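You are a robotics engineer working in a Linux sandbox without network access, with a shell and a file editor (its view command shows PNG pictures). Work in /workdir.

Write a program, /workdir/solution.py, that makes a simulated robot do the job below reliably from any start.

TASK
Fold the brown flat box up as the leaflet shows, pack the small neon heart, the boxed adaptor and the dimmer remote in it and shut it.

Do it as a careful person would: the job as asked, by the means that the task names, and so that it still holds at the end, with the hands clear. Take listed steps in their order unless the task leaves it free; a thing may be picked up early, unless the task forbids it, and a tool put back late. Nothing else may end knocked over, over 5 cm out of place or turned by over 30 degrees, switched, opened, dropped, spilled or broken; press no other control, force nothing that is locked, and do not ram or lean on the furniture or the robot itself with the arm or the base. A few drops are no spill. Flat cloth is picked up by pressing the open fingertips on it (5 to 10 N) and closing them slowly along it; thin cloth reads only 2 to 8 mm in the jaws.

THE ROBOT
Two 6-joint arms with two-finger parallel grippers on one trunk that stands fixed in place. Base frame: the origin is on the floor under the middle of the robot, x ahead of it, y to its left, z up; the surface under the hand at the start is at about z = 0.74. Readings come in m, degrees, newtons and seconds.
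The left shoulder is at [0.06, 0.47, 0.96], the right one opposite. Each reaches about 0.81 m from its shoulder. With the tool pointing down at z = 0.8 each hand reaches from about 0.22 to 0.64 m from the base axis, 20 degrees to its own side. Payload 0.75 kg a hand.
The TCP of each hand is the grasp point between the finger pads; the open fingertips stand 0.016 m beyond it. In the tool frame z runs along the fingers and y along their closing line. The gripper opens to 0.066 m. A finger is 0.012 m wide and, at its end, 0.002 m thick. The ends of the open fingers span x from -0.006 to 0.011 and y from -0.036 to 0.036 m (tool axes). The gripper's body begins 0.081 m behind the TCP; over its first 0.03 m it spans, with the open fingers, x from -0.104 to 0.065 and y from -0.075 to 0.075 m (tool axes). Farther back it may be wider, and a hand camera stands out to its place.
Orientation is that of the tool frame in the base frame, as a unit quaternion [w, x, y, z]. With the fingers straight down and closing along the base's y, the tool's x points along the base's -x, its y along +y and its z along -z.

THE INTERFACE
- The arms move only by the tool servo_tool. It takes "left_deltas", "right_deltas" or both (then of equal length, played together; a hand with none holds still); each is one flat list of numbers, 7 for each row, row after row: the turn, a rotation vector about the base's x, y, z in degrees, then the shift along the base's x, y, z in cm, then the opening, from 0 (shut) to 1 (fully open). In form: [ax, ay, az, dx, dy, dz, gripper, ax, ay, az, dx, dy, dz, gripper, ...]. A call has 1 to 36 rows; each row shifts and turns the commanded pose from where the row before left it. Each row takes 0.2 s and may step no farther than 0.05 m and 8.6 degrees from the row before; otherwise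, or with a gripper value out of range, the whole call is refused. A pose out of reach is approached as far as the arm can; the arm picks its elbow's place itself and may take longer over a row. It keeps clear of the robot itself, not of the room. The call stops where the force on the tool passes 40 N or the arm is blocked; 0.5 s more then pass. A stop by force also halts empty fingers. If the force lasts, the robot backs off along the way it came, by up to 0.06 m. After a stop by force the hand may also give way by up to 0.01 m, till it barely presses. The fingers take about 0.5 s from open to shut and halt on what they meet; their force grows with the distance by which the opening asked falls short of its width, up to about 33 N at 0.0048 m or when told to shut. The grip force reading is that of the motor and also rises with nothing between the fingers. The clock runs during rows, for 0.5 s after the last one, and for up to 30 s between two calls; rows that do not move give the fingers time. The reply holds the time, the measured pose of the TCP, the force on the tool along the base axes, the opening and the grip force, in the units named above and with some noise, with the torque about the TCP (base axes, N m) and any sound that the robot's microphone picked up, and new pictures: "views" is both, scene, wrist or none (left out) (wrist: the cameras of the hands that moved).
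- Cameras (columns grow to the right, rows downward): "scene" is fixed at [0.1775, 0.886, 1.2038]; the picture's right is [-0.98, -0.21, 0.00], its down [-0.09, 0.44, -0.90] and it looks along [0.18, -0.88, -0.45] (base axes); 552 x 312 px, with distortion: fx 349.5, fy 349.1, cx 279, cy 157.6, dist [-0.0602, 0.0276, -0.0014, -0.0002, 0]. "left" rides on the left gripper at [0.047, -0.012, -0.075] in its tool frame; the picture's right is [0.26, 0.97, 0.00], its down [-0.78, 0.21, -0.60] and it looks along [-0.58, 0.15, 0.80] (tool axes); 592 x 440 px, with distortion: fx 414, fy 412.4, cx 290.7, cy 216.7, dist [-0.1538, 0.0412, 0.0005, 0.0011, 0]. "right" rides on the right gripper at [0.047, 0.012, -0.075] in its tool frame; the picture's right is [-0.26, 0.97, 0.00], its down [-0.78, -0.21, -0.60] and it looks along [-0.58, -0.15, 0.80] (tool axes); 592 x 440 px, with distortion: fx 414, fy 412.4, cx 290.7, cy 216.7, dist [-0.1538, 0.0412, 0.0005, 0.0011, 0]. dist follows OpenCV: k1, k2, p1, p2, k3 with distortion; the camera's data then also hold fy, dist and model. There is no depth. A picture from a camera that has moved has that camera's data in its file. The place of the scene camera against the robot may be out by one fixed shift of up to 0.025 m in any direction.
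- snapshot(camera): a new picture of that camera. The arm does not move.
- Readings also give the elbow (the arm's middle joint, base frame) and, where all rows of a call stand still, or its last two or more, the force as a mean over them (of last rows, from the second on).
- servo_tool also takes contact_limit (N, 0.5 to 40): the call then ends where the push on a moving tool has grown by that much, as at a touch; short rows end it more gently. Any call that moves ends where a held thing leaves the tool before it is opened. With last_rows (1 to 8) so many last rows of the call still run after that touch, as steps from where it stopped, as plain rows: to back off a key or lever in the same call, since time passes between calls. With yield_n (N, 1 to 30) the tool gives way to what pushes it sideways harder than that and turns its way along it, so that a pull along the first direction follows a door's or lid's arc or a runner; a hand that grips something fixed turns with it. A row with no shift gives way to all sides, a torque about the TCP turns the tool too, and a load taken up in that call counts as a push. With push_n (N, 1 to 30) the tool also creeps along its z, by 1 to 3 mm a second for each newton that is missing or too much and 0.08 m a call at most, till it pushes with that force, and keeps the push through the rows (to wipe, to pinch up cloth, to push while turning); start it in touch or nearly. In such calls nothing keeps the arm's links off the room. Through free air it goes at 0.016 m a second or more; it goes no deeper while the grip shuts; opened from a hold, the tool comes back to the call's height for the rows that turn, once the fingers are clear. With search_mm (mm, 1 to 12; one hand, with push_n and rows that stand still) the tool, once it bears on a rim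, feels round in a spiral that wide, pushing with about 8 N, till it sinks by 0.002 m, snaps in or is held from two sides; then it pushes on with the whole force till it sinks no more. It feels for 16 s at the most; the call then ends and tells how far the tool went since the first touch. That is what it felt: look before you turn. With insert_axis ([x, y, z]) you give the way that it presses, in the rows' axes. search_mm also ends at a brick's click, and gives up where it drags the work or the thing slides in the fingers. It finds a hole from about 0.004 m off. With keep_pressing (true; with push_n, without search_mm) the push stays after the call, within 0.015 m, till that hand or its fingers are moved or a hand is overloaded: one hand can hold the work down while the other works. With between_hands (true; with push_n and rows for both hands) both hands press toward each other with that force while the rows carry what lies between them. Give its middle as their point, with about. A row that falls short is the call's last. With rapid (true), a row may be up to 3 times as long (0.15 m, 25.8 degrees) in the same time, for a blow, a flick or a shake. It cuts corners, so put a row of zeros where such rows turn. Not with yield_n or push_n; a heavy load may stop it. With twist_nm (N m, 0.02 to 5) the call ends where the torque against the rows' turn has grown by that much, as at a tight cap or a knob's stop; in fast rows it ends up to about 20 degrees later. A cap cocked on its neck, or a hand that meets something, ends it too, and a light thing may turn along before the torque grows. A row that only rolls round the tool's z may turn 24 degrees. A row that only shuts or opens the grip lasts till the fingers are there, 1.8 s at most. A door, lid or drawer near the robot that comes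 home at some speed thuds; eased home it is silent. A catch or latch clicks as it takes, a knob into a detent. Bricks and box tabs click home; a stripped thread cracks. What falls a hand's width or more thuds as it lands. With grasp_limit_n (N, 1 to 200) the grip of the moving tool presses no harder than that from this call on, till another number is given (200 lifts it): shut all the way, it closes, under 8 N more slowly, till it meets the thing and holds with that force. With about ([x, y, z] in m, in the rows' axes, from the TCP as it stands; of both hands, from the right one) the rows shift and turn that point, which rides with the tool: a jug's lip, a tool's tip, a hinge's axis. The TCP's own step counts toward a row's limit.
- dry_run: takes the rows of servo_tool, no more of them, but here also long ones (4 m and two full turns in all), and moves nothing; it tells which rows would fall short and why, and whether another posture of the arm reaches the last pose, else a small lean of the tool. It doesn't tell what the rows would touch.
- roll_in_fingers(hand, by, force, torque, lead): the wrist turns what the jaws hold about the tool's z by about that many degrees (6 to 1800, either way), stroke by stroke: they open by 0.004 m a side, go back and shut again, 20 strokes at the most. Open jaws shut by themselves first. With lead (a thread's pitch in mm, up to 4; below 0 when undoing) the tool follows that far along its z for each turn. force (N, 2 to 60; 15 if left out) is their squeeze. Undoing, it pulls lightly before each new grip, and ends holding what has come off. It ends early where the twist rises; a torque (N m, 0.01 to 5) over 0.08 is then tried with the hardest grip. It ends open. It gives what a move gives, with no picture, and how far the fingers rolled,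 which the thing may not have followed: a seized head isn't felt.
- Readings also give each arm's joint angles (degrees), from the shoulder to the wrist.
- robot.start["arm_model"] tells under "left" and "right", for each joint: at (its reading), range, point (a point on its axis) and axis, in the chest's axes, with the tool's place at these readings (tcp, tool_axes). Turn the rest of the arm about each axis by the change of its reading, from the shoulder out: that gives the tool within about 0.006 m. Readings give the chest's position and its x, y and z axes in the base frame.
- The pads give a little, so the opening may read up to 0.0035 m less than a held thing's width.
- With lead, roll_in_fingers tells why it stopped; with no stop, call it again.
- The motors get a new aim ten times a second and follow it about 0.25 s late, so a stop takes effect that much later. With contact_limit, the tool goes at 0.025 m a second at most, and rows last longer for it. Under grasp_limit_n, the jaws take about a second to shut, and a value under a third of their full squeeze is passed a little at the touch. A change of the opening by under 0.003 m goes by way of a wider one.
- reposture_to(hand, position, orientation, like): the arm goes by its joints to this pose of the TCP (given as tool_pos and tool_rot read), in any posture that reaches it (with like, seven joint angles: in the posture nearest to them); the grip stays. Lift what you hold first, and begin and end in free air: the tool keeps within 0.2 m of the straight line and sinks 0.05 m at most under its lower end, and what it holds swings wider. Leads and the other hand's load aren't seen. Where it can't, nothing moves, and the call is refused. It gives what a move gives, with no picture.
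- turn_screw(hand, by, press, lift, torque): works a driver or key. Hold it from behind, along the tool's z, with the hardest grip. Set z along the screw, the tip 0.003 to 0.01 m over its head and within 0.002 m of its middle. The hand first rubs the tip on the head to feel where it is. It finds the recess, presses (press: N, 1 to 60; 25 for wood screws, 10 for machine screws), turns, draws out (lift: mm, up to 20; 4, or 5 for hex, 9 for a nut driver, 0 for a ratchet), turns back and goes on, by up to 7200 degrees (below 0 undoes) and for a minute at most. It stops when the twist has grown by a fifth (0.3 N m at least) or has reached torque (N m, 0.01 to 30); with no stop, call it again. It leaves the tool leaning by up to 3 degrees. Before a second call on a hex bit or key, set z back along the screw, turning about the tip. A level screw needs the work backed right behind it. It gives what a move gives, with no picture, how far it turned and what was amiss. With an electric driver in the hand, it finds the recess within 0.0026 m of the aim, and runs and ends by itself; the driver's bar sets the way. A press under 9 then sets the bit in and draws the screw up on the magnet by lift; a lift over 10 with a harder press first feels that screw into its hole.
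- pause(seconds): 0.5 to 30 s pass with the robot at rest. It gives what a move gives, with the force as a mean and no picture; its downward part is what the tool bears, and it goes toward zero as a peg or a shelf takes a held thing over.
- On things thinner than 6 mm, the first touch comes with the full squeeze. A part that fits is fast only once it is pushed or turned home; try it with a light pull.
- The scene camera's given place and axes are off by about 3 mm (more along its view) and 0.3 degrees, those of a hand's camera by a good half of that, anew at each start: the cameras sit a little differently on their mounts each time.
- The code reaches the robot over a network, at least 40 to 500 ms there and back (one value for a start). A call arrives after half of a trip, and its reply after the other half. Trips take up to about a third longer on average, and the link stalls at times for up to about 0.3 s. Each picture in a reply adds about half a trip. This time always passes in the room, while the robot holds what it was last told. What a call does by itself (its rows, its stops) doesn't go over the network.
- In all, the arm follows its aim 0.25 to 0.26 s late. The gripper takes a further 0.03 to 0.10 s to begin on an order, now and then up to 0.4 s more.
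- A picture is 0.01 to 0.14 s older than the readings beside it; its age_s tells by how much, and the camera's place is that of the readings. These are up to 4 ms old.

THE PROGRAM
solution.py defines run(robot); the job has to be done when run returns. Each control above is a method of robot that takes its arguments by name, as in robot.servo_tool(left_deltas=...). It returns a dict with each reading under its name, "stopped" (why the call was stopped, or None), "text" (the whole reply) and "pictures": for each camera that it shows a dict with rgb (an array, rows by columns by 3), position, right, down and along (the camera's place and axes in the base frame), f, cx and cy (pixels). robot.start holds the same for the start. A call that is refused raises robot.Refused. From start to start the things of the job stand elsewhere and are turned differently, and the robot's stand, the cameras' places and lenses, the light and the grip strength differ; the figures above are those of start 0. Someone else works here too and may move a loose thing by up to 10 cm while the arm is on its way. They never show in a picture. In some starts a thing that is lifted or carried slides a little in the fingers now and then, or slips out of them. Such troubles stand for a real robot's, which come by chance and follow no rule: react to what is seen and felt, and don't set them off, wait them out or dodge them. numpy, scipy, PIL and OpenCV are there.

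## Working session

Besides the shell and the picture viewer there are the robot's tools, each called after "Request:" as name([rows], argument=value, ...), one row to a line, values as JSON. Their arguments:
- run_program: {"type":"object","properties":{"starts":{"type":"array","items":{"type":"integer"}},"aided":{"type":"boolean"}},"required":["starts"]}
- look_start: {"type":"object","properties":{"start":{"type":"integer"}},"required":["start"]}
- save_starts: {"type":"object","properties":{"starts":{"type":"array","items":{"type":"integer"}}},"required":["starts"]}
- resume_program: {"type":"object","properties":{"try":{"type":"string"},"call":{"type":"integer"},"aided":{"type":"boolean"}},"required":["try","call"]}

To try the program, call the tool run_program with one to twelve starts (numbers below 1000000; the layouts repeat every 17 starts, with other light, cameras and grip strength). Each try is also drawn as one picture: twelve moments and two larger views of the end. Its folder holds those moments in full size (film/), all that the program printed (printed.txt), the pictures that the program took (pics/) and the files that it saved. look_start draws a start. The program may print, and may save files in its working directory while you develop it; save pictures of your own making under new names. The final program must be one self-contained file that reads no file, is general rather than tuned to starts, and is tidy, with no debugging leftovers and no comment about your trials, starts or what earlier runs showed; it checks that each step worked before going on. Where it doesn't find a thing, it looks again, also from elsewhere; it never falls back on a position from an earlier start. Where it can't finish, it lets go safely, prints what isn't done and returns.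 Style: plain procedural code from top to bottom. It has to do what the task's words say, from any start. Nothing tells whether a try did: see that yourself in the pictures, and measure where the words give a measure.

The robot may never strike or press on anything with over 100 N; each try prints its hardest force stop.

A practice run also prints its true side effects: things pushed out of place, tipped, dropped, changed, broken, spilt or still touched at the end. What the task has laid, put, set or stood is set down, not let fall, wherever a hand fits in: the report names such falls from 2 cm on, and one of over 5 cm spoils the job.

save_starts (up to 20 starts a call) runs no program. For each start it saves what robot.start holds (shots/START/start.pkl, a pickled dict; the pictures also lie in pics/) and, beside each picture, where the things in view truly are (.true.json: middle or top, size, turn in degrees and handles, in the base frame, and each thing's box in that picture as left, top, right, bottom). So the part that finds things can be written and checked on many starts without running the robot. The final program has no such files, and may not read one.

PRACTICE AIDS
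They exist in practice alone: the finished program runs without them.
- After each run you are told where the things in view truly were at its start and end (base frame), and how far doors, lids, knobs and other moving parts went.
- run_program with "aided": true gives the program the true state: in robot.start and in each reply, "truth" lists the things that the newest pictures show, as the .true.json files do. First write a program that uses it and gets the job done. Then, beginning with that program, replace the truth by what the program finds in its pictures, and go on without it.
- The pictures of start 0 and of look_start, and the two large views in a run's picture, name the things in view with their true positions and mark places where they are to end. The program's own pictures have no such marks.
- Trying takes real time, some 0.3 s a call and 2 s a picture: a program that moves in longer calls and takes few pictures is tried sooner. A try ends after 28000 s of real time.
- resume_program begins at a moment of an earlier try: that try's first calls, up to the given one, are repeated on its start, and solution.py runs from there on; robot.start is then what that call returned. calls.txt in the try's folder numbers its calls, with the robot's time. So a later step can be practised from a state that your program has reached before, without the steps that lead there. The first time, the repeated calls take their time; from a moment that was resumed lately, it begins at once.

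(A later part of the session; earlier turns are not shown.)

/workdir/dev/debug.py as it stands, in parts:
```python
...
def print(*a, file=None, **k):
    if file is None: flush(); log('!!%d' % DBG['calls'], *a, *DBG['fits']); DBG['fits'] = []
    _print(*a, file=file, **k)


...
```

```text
truly, parts that move: brown flat box left side turns from 90 (shut) to 0 (open) degrees: 0 at the start, 0 to 143.1 on the way, 89.9 at the end; brown flat box front wall turns from 90 (shut) to 0 (open) degrees: -0 at the start, -1.7 to 91.4 on the way, 89.5 at the end; brown flat box back wall turns from 90 (shut) to 0 (open) degrees: -0 at the start, -1.7 to 90.5 on the way, 87.7 at the end; brown flat box wall top turns from 90 (shut) to 0 (open) degrees: -0 at the start, -0.1 to 98.1 on the way, 94.3 at the end; brown flat box left front ear turns from 90 (shut) to 0 (open) degrees: -0 at the start, -14.6 to 148.9 on the way, 89.6 at the end; brown flat box left back ear turns from 90 (shut) to 0 (open) degrees: 0 at the start, -14.8 to 149.1 on the way, 89.5 at the end; brown flat box right side turns from 90 (shut) to 0 (open) degrees: 0 at the start, 0 to 141.5 on the way, 89.7 at the end; brown flat box inner wall turns from 90 (shut) to 0 (open) degrees: -0 at the start, -0 to 108.8 on the way, 85 at the end
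The box is folded, packed and shut.

start 123: the program ran to its end; ended at 1035 s after 458 calls; force stops 0; side effects: none; picture: runs/093_start123/film.png
truly, at the start (base frame, m): brown flat box middle [0.391, 0.135, 0.741], turned -10.0 degrees; small neon heart middle [0.578, -0.184, 0.749], turned 95.0 degrees; brown flat box inside top [0.391, 0.137, 0.743], turned -10.0 degrees; boxed adaptor middle [0.445, -0.15, 0.752], turned -106.0 degrees; dimmer remote middle [0.322, -0.143, 0.748], turned -102.0 degrees; brown flat box left side middle [0.27, 0.156, 0.741], turned to 0.0 degrees (shut 90.0, open 0.0); brown flat box front wall middle [0.373, 0.028, 0.741], turned to -0.0 degrees (shut 90.0, open 0.0); pink light bar middle [0.34, -0.355, 0.749], turned -90.0 degrees; brown flat box inner wall middle [0.363, -0.03, 0.741], turned to -0.0 degrees (shut 90.0, open 0.0); slotted deck middle [0.475, -0.35, 0.773], turned -90.0 degrees; brown flat box left front ear middle [0.252, 0.05, 0.741], turned to -0.0 degrees (shut 90.0, open 0.0); brown flat box wall top middle [0.368, -0.001, 0.741], turned to -0.0 degrees (shut 90.0, open 0.0); green light bar middle [0.295, -0.355, 0.749], turned -90.0 degrees; deck rest middle [0.475, -0.35, 0.75], turned -90.0 degrees; blue light bar middle [0.25, -0.355, 0.749], turned -90.0 degrees; brown flat box back wall middle [0.409, 0.242, 0.741], turned to -0.0 degrees (shut 90.0, open 0.0)
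truly, at the end (base frame, m): brown flat box middle [0.349, 0.065, 0.741], turned 2.0 degrees; small neon heart middle [0.318, 0.102, 0.752], turned 93.0 degrees; boxed adaptor middle [0.39, 0.075, 0.755], turned -88.0 degrees; pink light bar middle [0.34, -0.355, 0.749], turned -90.0 degrees; green light bar middle [0.295, -0.355, 0.749], turned -90.0 degrees; blue light bar middle [0.25, -0.355, 0.749], turned -90.0 degrees; slotted deck middle [0.475, -0.35, 0.773], turned -90.0 degrees; deck rest middle [0.475, -0.35, 0.75], turned -90.0 degrees; brown flat box wall top middle [0.352, -0.014, 0.794], turned to 93.5 degrees (shut 90.0, open 0.0); brown flat box front wall middle [0.352, -0.017, 0.768], turned to 89.5 degrees (shut 90.0, open 0.0); brown flat box inner wall middle [0.351, -0.01, 0.768], turned to 85.7 degrees (shut 90.0, open 0.0); brown flat box lid flap middle [0.351, -0.005, 0.771], turned to 86.8 degrees (shut 90.0, open 0.0); brown flat box right front ear middle [0.419, -0.011, 0.768], turned to 89.6 degrees (shut 90.0, open 0.0); thumb nut middle [0.26, -0.485, 0.747], turned 90.0 degrees; brown flat box back wall middle [0.346, 0.147, 0.768], turned to 87.6 degrees (shut 90.0, open 0.0); brown flat box left back ear middle [0.279, 0.141, 0.768], turned to 89.5 degrees (shut 90.0, open 0.0)
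truly, parts that move: brown flat box left side turns from 90 (shut) to 0 (open) degrees: 0 at the start, 0 to 142.2 on the way, 89.9 at the end; brown flat box front wall turns from 90 (shut) to 0 (open) degrees: -0 at the start, -1.6 to 91.4 on the way, 89.5 at the end; brown flat box inner wall turns from 90 (shut) to 0 (open) degrees: -0 at the start, -0 to 109.9 on the way, 85.7 at the end; brown flat box left front ear turns from 90 (shut) to 0 (open) degrees: -0 at the start, -12.7 to 149.6 on the way, 89.6 at the end; brown flat box wall top turns from 90 (shut) to 0 (open) degrees: -0 at the start, -0.2 to 98.1 on the way, 93.5 at the end; brown flat box back wall turns from 90 (shut) to 0 (open) degrees: -0 at the start, -1.7 to 90.5 on the way, 87.6 at the end; brown flat box left back ear turns from 90 (shut) to 0 (open) degrees: 0 at the start, -12.9 to 148.7 on the way, 89.5 at the end; brown flat box right side turns from 90 (shut) to 0 (open) degrees: 0 at the start, 0 to 139.8 on the way, 89.7 at the end
The box is folded, packed and shut.
```

```bash
cd /workdir && cmp solution.py tmp/final_093.py && echo same && ls runs | grep '^093' && cat dev/m.py && for n in 112 113 120; do ls runs/093_start$n; ls runs/093_start$n/pics | tail -12; done
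```

```text
same
093_start112
093_start113
093_start114
093_start115
093_start116
093_start117
093_start118
093_start119
093_start120
093_start121
093_start122
093_start123
import sys
from PIL import Image, ImageDraw
# montage: m.py out cols scale files...
out,cols,sc=sys.argv[1],int(sys.argv[2]),float(sys.argv[3]);fs=sys.argv[4:]
ims=[Image.open(f).convert('RGB') for f in fs]
ims=[i.resize((int(i.width*sc),int(i.height*sc)),Image.LANCZOS) for i in ims]
w=max(i.width for i in ims);h=max(i.height for i in ims)
W=Image.new('RGB',(w*cols,h*((len(ims)+cols-1)//cols)))
for k,i in enumerate(ims):
    ImageDraw.Draw(i).text((3,3),'/'.join(fs[k].split('/')[-3::2]),fill=(255,255,0))
    W.paste(i,((k%cols)*w,(k//cols)*h))
W.save(out)
calls.txt
film
film.png
pics
printed.txt
solution.py
497_right.json
497_right.png
500_left.json
500_left.png
503_right.json
503_right.png
512_right.json
512_right.png
523_right.json
523_right.png
533_right.json
533_right.png
calls.txt
film
film.png
pics
printed.txt
solution.py
534_right.json
534_right.png
538_left.json
538_left.png
541_right.json
541_right.png
549_right.json
549_right.png
561_right.json
561_right.png
570_right.json
570_right.png
calls.txt
film
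film.png
pics
printed.txt
solution.py
505_left.json
505_left.png
508_right.json
508_right.png
516_right.json
516_right.png
527_right.json
527_right.png
536_right.json
536_right.png
544_left.json
544_left.png
```

```bash
cd /workdir && for n in 112 120; do cat runs/093_start$n/printed.txt | tail -30; ls runs/093_start$n/pics/*.png | tail -14; done; 
f=""; for n in $(seq 112 123); do f="$f $(ls runs/093_start$n/pics/*_right.png | tail -5 | head -1)"; done; python3 dev/m.py tmp/m1.png 4 0.7 $f
f=""; for n in $(seq 112 123); do f="$f $(ls runs/093_start$n/pics/*_right.png | tail -1)"; done; python3 dev/m.py tmp/m2.png 4 0.7 $f
```

```text
Once more, because the front wall does not stay bent
The box is folded, packed and shut.
runs/093_start112/pics/464_right.png
runs/093_start112/pics/474_right.png
runs/093_start112/pics/476_right.png
runs/093_start112/pics/479_right.png
runs/093_start112/pics/481_right.png
runs/093_start112/pics/491_right.png
runs/093_start112/pics/493_right.png
runs/093_start112/pics/495_right.png
runs/093_start112/pics/497_right.png
runs/093_start112/pics/500_left.png
runs/093_start112/pics/503_right.png
runs/093_start112/pics/512_right.png
runs/093_start112/pics/523_right.png
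runs/093_start112/pics/533_right.png
Once more, because the left hand was stopped (stopped in row 3 (left hand): the force on the tool passed its limit at 40 N (the readings are from after the stop); the commanded pose is now the measured one)
Once more, because the lid does not stay shut
The box is folded, packed and shut.
runs/093_start120/pics/479_right.png
runs/093_start120/pics/481_right.png
runs/093_start120/pics/483_right.png
runs/093_start120/pics/485_right.png
runs/093_start120/pics/495_right.png
runs/093_start120/pics/497_right.png
runs/093_start120/pics/499_right.png
runs/093_start120/pics/501_right.png
runs/093_start120/pics/505_left.png
runs/093_start120/pics/508_right.png
runs/093_start120/pics/516_right.png
runs/093_start120/pics/527_right.png
runs/093_start120/pics/536_right.png
runs/093_start120/pics/544_left.png
```

View /workdir/tmp/m1.png

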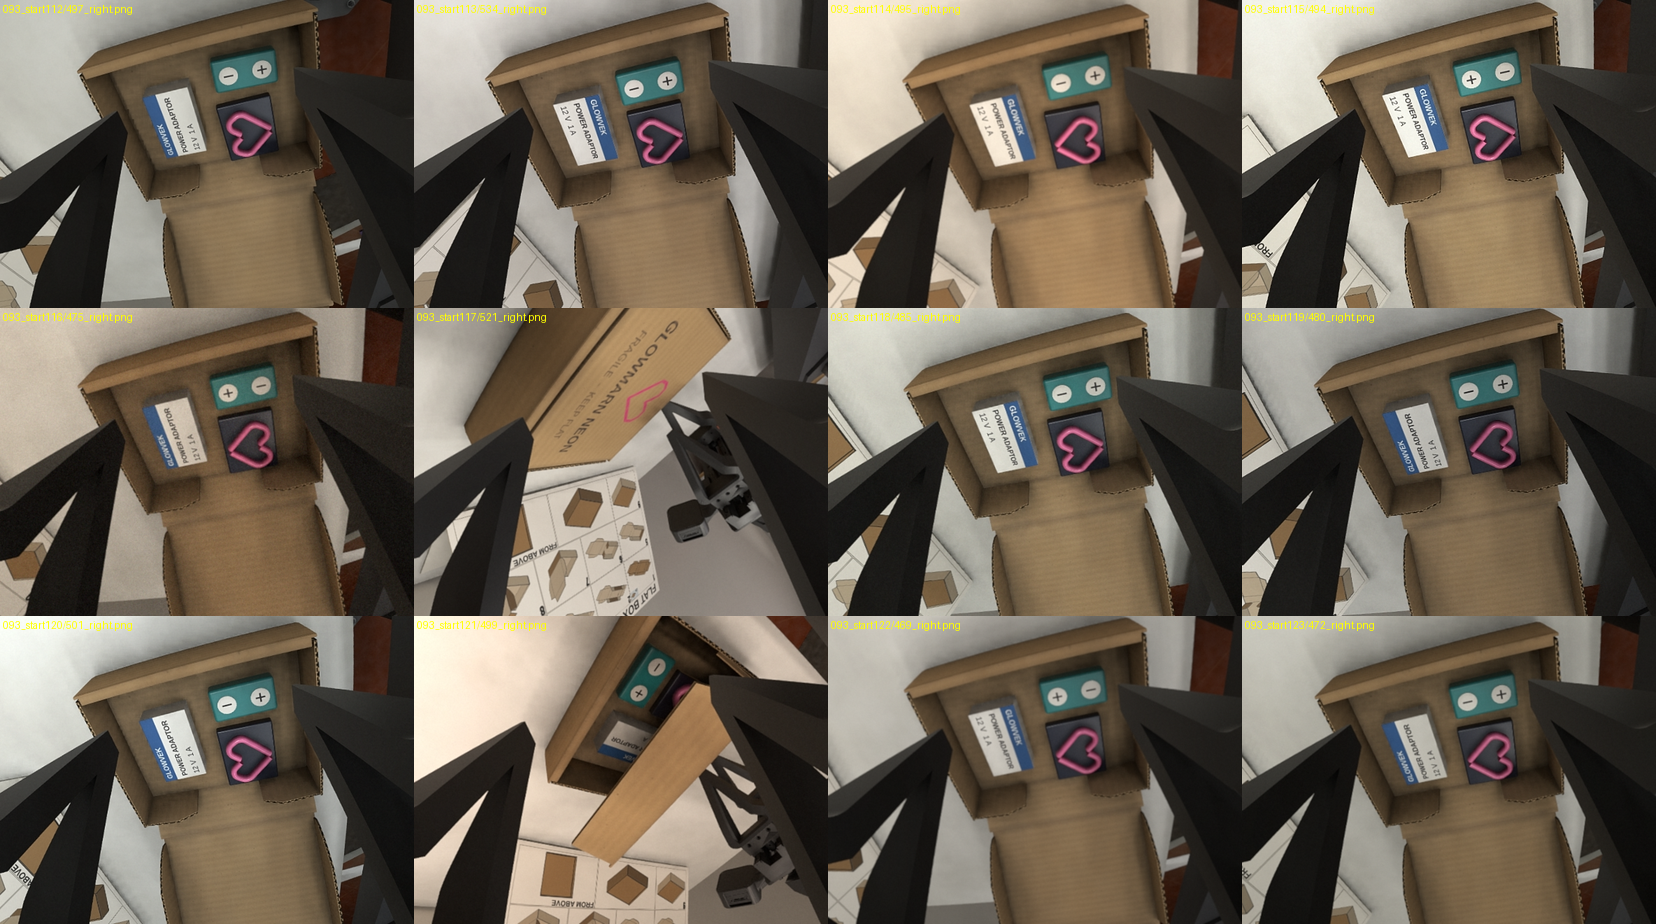

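```bash
cd /workdir && ls runs/093_start117/pics/*.png | tail -14; python3 dev/m.py tmp/m3.png 4 0.7 $(ls runs/093_start117/pics/*.png | tail -12); for n in $(seq 112 123); do echo "== $n"; cat runs/093_start$n/printed.txt; done; ls runs/093_start117/film
```

```text
runs/093_start117/pics/478_right.png
runs/093_start117/pics/480_right.png
runs/093_start117/pics/489_right.png
runs/093_start117/pics/491_right.png
runs/093_start117/pics/493_right.png
runs/093_start117/pics/495_right.png
runs/093_start117/pics/498_left.png
runs/093_start117/pics/501_right.png
runs/093_start117/pics/510_right.png
runs/093_start117/pics/521_right.png
runs/093_start117/pics/524_right.png
runs/093_start117/pics/533_right.png
runs/093_start117/pics/535_right.png
runs/093_start117/pics/537_right.png
== 112
Once more, because the front wall does not stay bent
The box is folded, packed and shut.
== 113
Once more, because the left hand was stopped (stopped in row 5 (left hand): the force on the tool passed its limit at 40 N (the readings are from after the stop); the commanded pose is now the measured one)
Once more, because the left hand was stopped (stopped in row 5 (left hand): the force on the tool passed its limit at 40 N (the readings are from after the stop); the commanded pose is now the measured one)
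The box is folded, packed and shut.
== 114
The box is folded, packed and shut.
== 115
The box is folded, packed and shut.
== 116
The box is folded, packed and shut.
== 117
The box is folded, packed and shut.
== 118
The box is folded, packed and shut.
== 119
The box is folded, packed and shut.
== 120
Once more, because the left hand was stopped (stopped in row 3 (left hand): the force on the tool passed its limit at 40 N (the readings are from after the stop); the commanded pose is now the measured one)
Once more, because the lid does not stay shut
The box is folded, packed and shut.
== 121
Once more, because the left hand was stopped (stopped in row 1 (left hand): the force on the tool passed its limit at 41 N (the readings are from after the stop); the commanded pose is now the measured one)
The box is folded, packed and shut.
== 122
The box is folded, packed and shut.
== 123
The box is folded, packed and shut.
00_0s.png
01_34s.png
02_70s.png
03_106s.png
04_153s.png
05_212s.png
06_355s.png
07_490s.png
08_640s.png
09_753s.png
10_882s.png
11_1023s.png
```

View /workdir/tmp/m2.png

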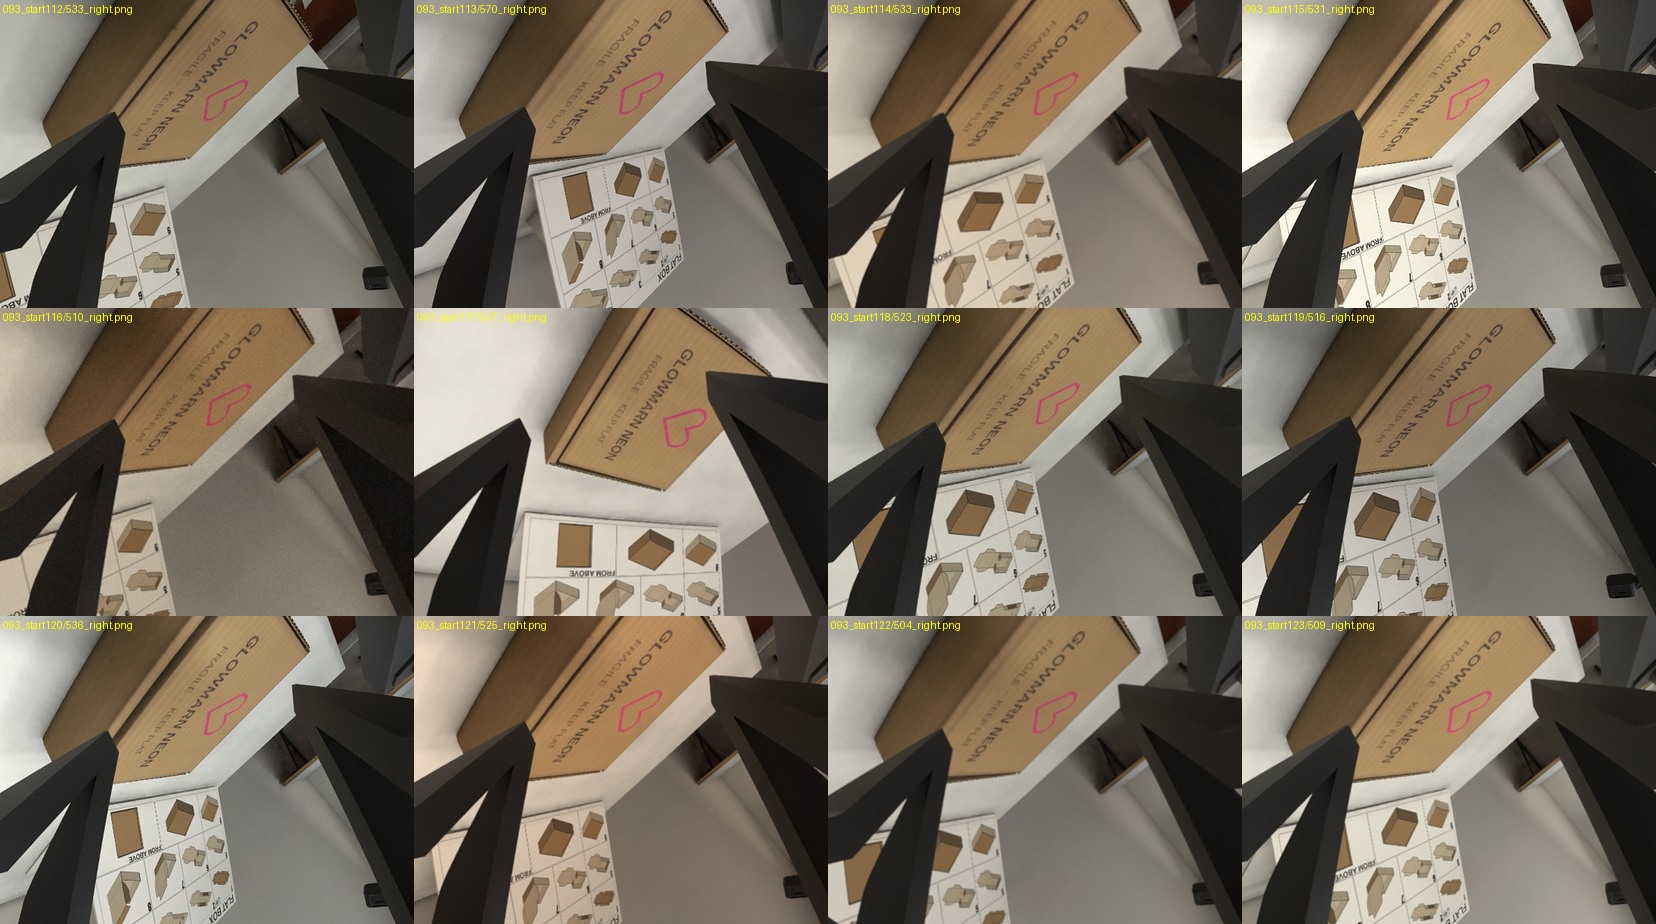

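View /workdir/tmp/m3.png

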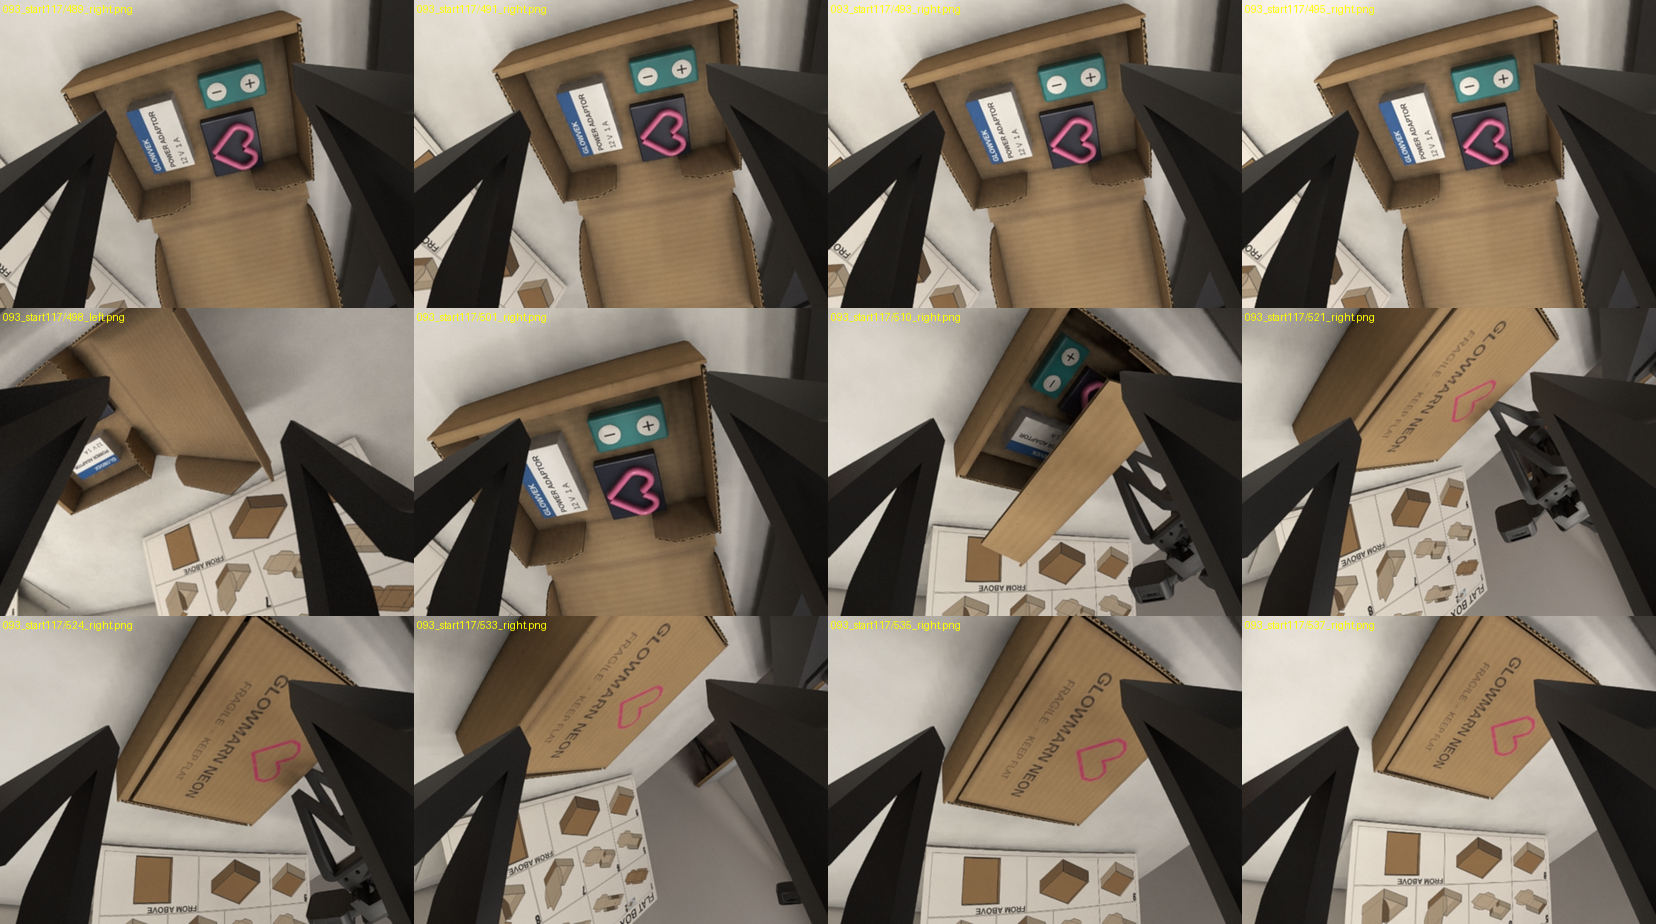

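```bash
cd /workdir && f=""; for n in $(seq 112 123); do f="$f $(ls runs/093_start$n/film/*.png | tail -1)"; done; python3 -c "
from PIL import Image;import sys
print(Image.open('$(ls runs/093_start115/film/*.png | tail -1)').size, Image.open('runs/093_start115/film.png').size)"; python3 dev/m.py tmp/m4.png 4 0.7 $f; for n in 113 120 121; do echo == $n; grep -n -i "force\|stop" runs/093_start$n/calls.txt | cut -c1-260 | head -20; wc -l runs/093_start$n/calls.txt; done
```

```text
(640, 400) (1280, 1000)
== 113
518 runs/093_start113/calls.txt
== 120
495 runs/093_start120/calls.txt
== 121
477 runs/093_start121/calls.txt
```

View /workdir/tmp/m4.png

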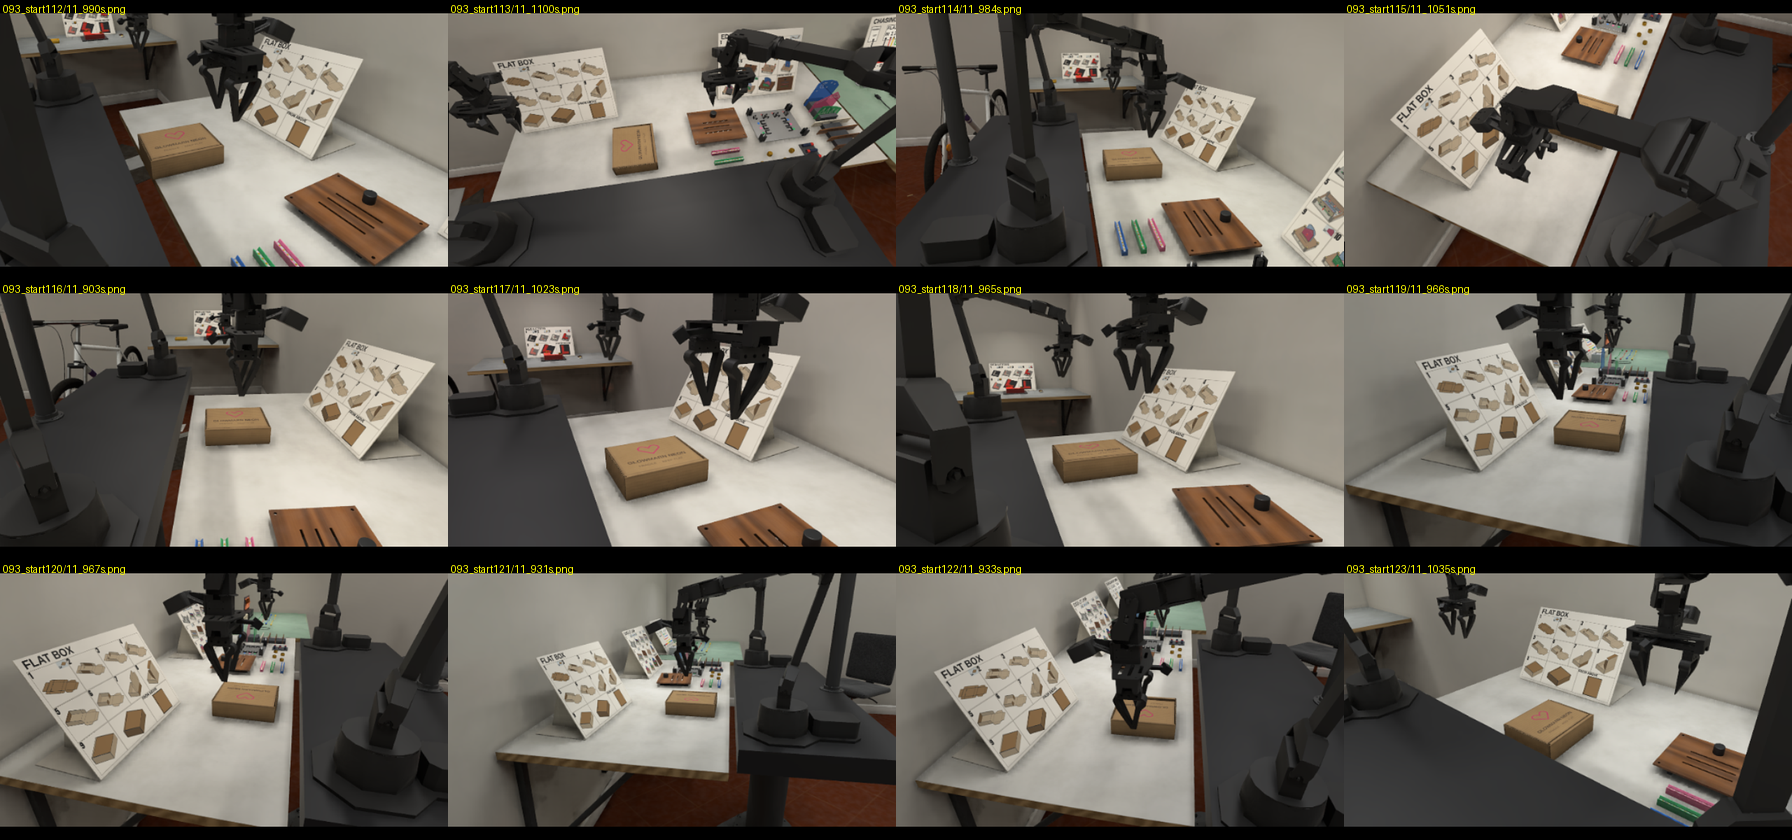

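View /workdir/runs/093_start115/film.png

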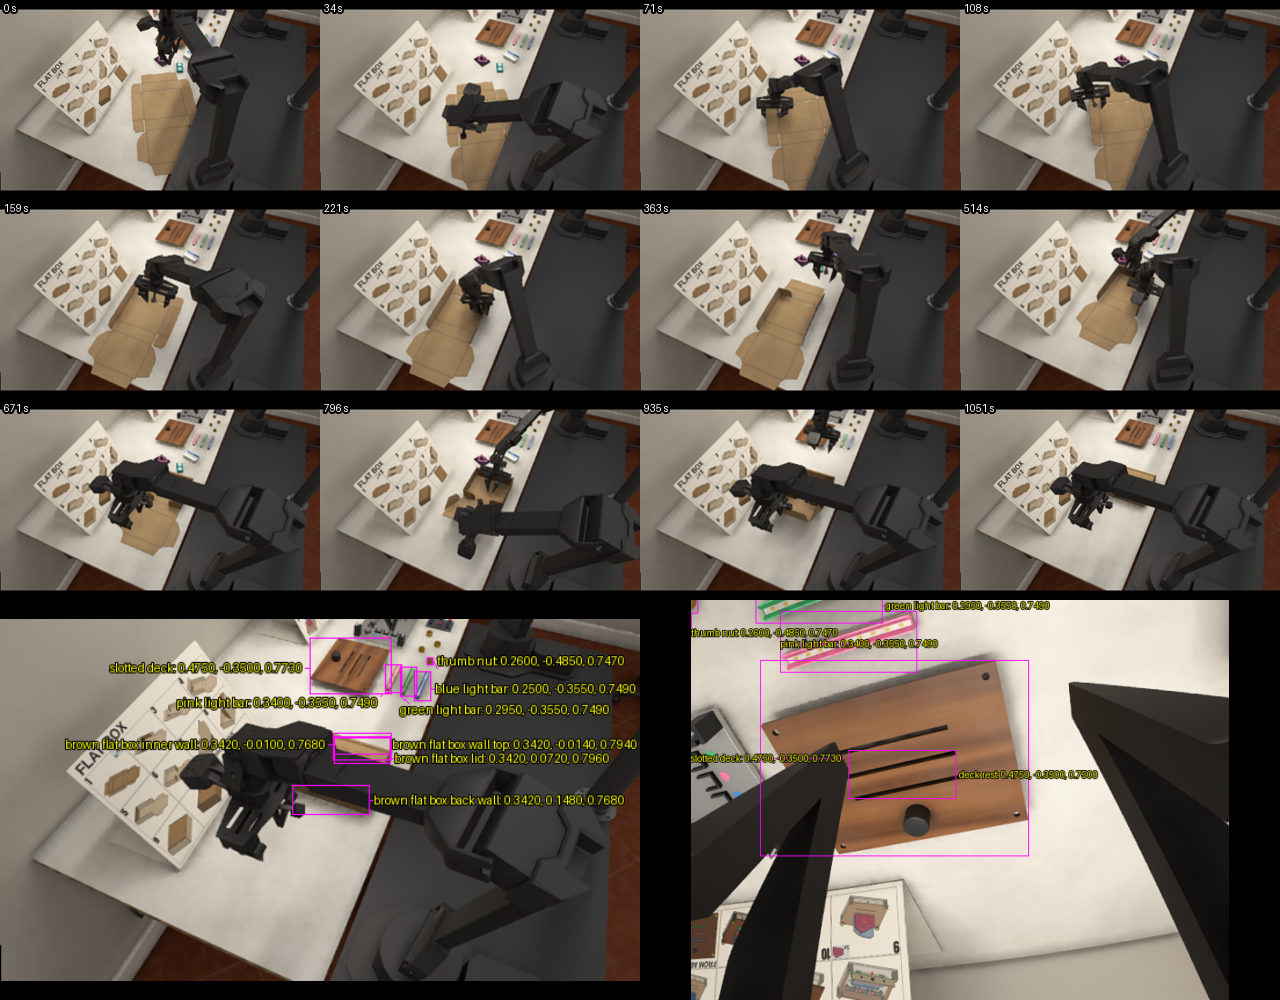

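```bash
cd /workdir && cmp solution.py runs/093_start123/solution.py && echo "identical to the tried program"; python3 -m py_compile solution.py && echo compiles; grep -n "^import\|^from" solution.py; grep -n -i "open(\|np\.load\|imread\|imwrite\|\.save(\|truth\|pickle\|debug\|TODO" solution.py; grep -n -i "#.*\(start [0-9]\|trial\|earlier run\|\btry\b\|tries\)" solution.py; grep -n "print(" solution.py; sed -n '/^def run/,$p' solution.py; head -5 runs/093_start121/calls.txt | cut -c1-200
```

```text
identical to the tried program
compiles
7:import re
8:from contextlib import suppress
10:import cv2
11:import numpy as np
12:from scipy.ndimage import map_coordinates
13:from scipy.spatial.transform import Rotation
775:            print('Once more, because', trouble)
1635:            print('Once more, because', trouble)
1801:        print('The box is folded, packed and shut.')
1803:        print(f'Stopped, because {trouble}. Not done:', ', '.join(step[0] for step in STEPS[done:]))
1807:        print('Not done: taking the hands clear, because', trouble)
def run(robot):
    W.update(robot=robot, reading=robot.start, clicks=0)
    set_up_estimate()
    set_up_arms(robot.start)
    done = 0
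    try:
        for _, step, *arguments in STEPS:
            attempt(step, *arguments)
            done += 1
        print('The box is folded, packed and shut.')
    except Exception as trouble:
        print(f'Stopped, because {trouble}. Not done:', ', '.join(step[0] for step in STEPS[done:]))
    try:
        clear_hands()
    except (Trouble, robot.Refused) as trouble:
        print('Not done: taking the hands clear, because', trouble)
1 1.0 s servo_tool
2 4.0 s servo_tool
3 4.0 s snapshot
4 5.9 s servo_tool
5 6.0 s snapshot
```

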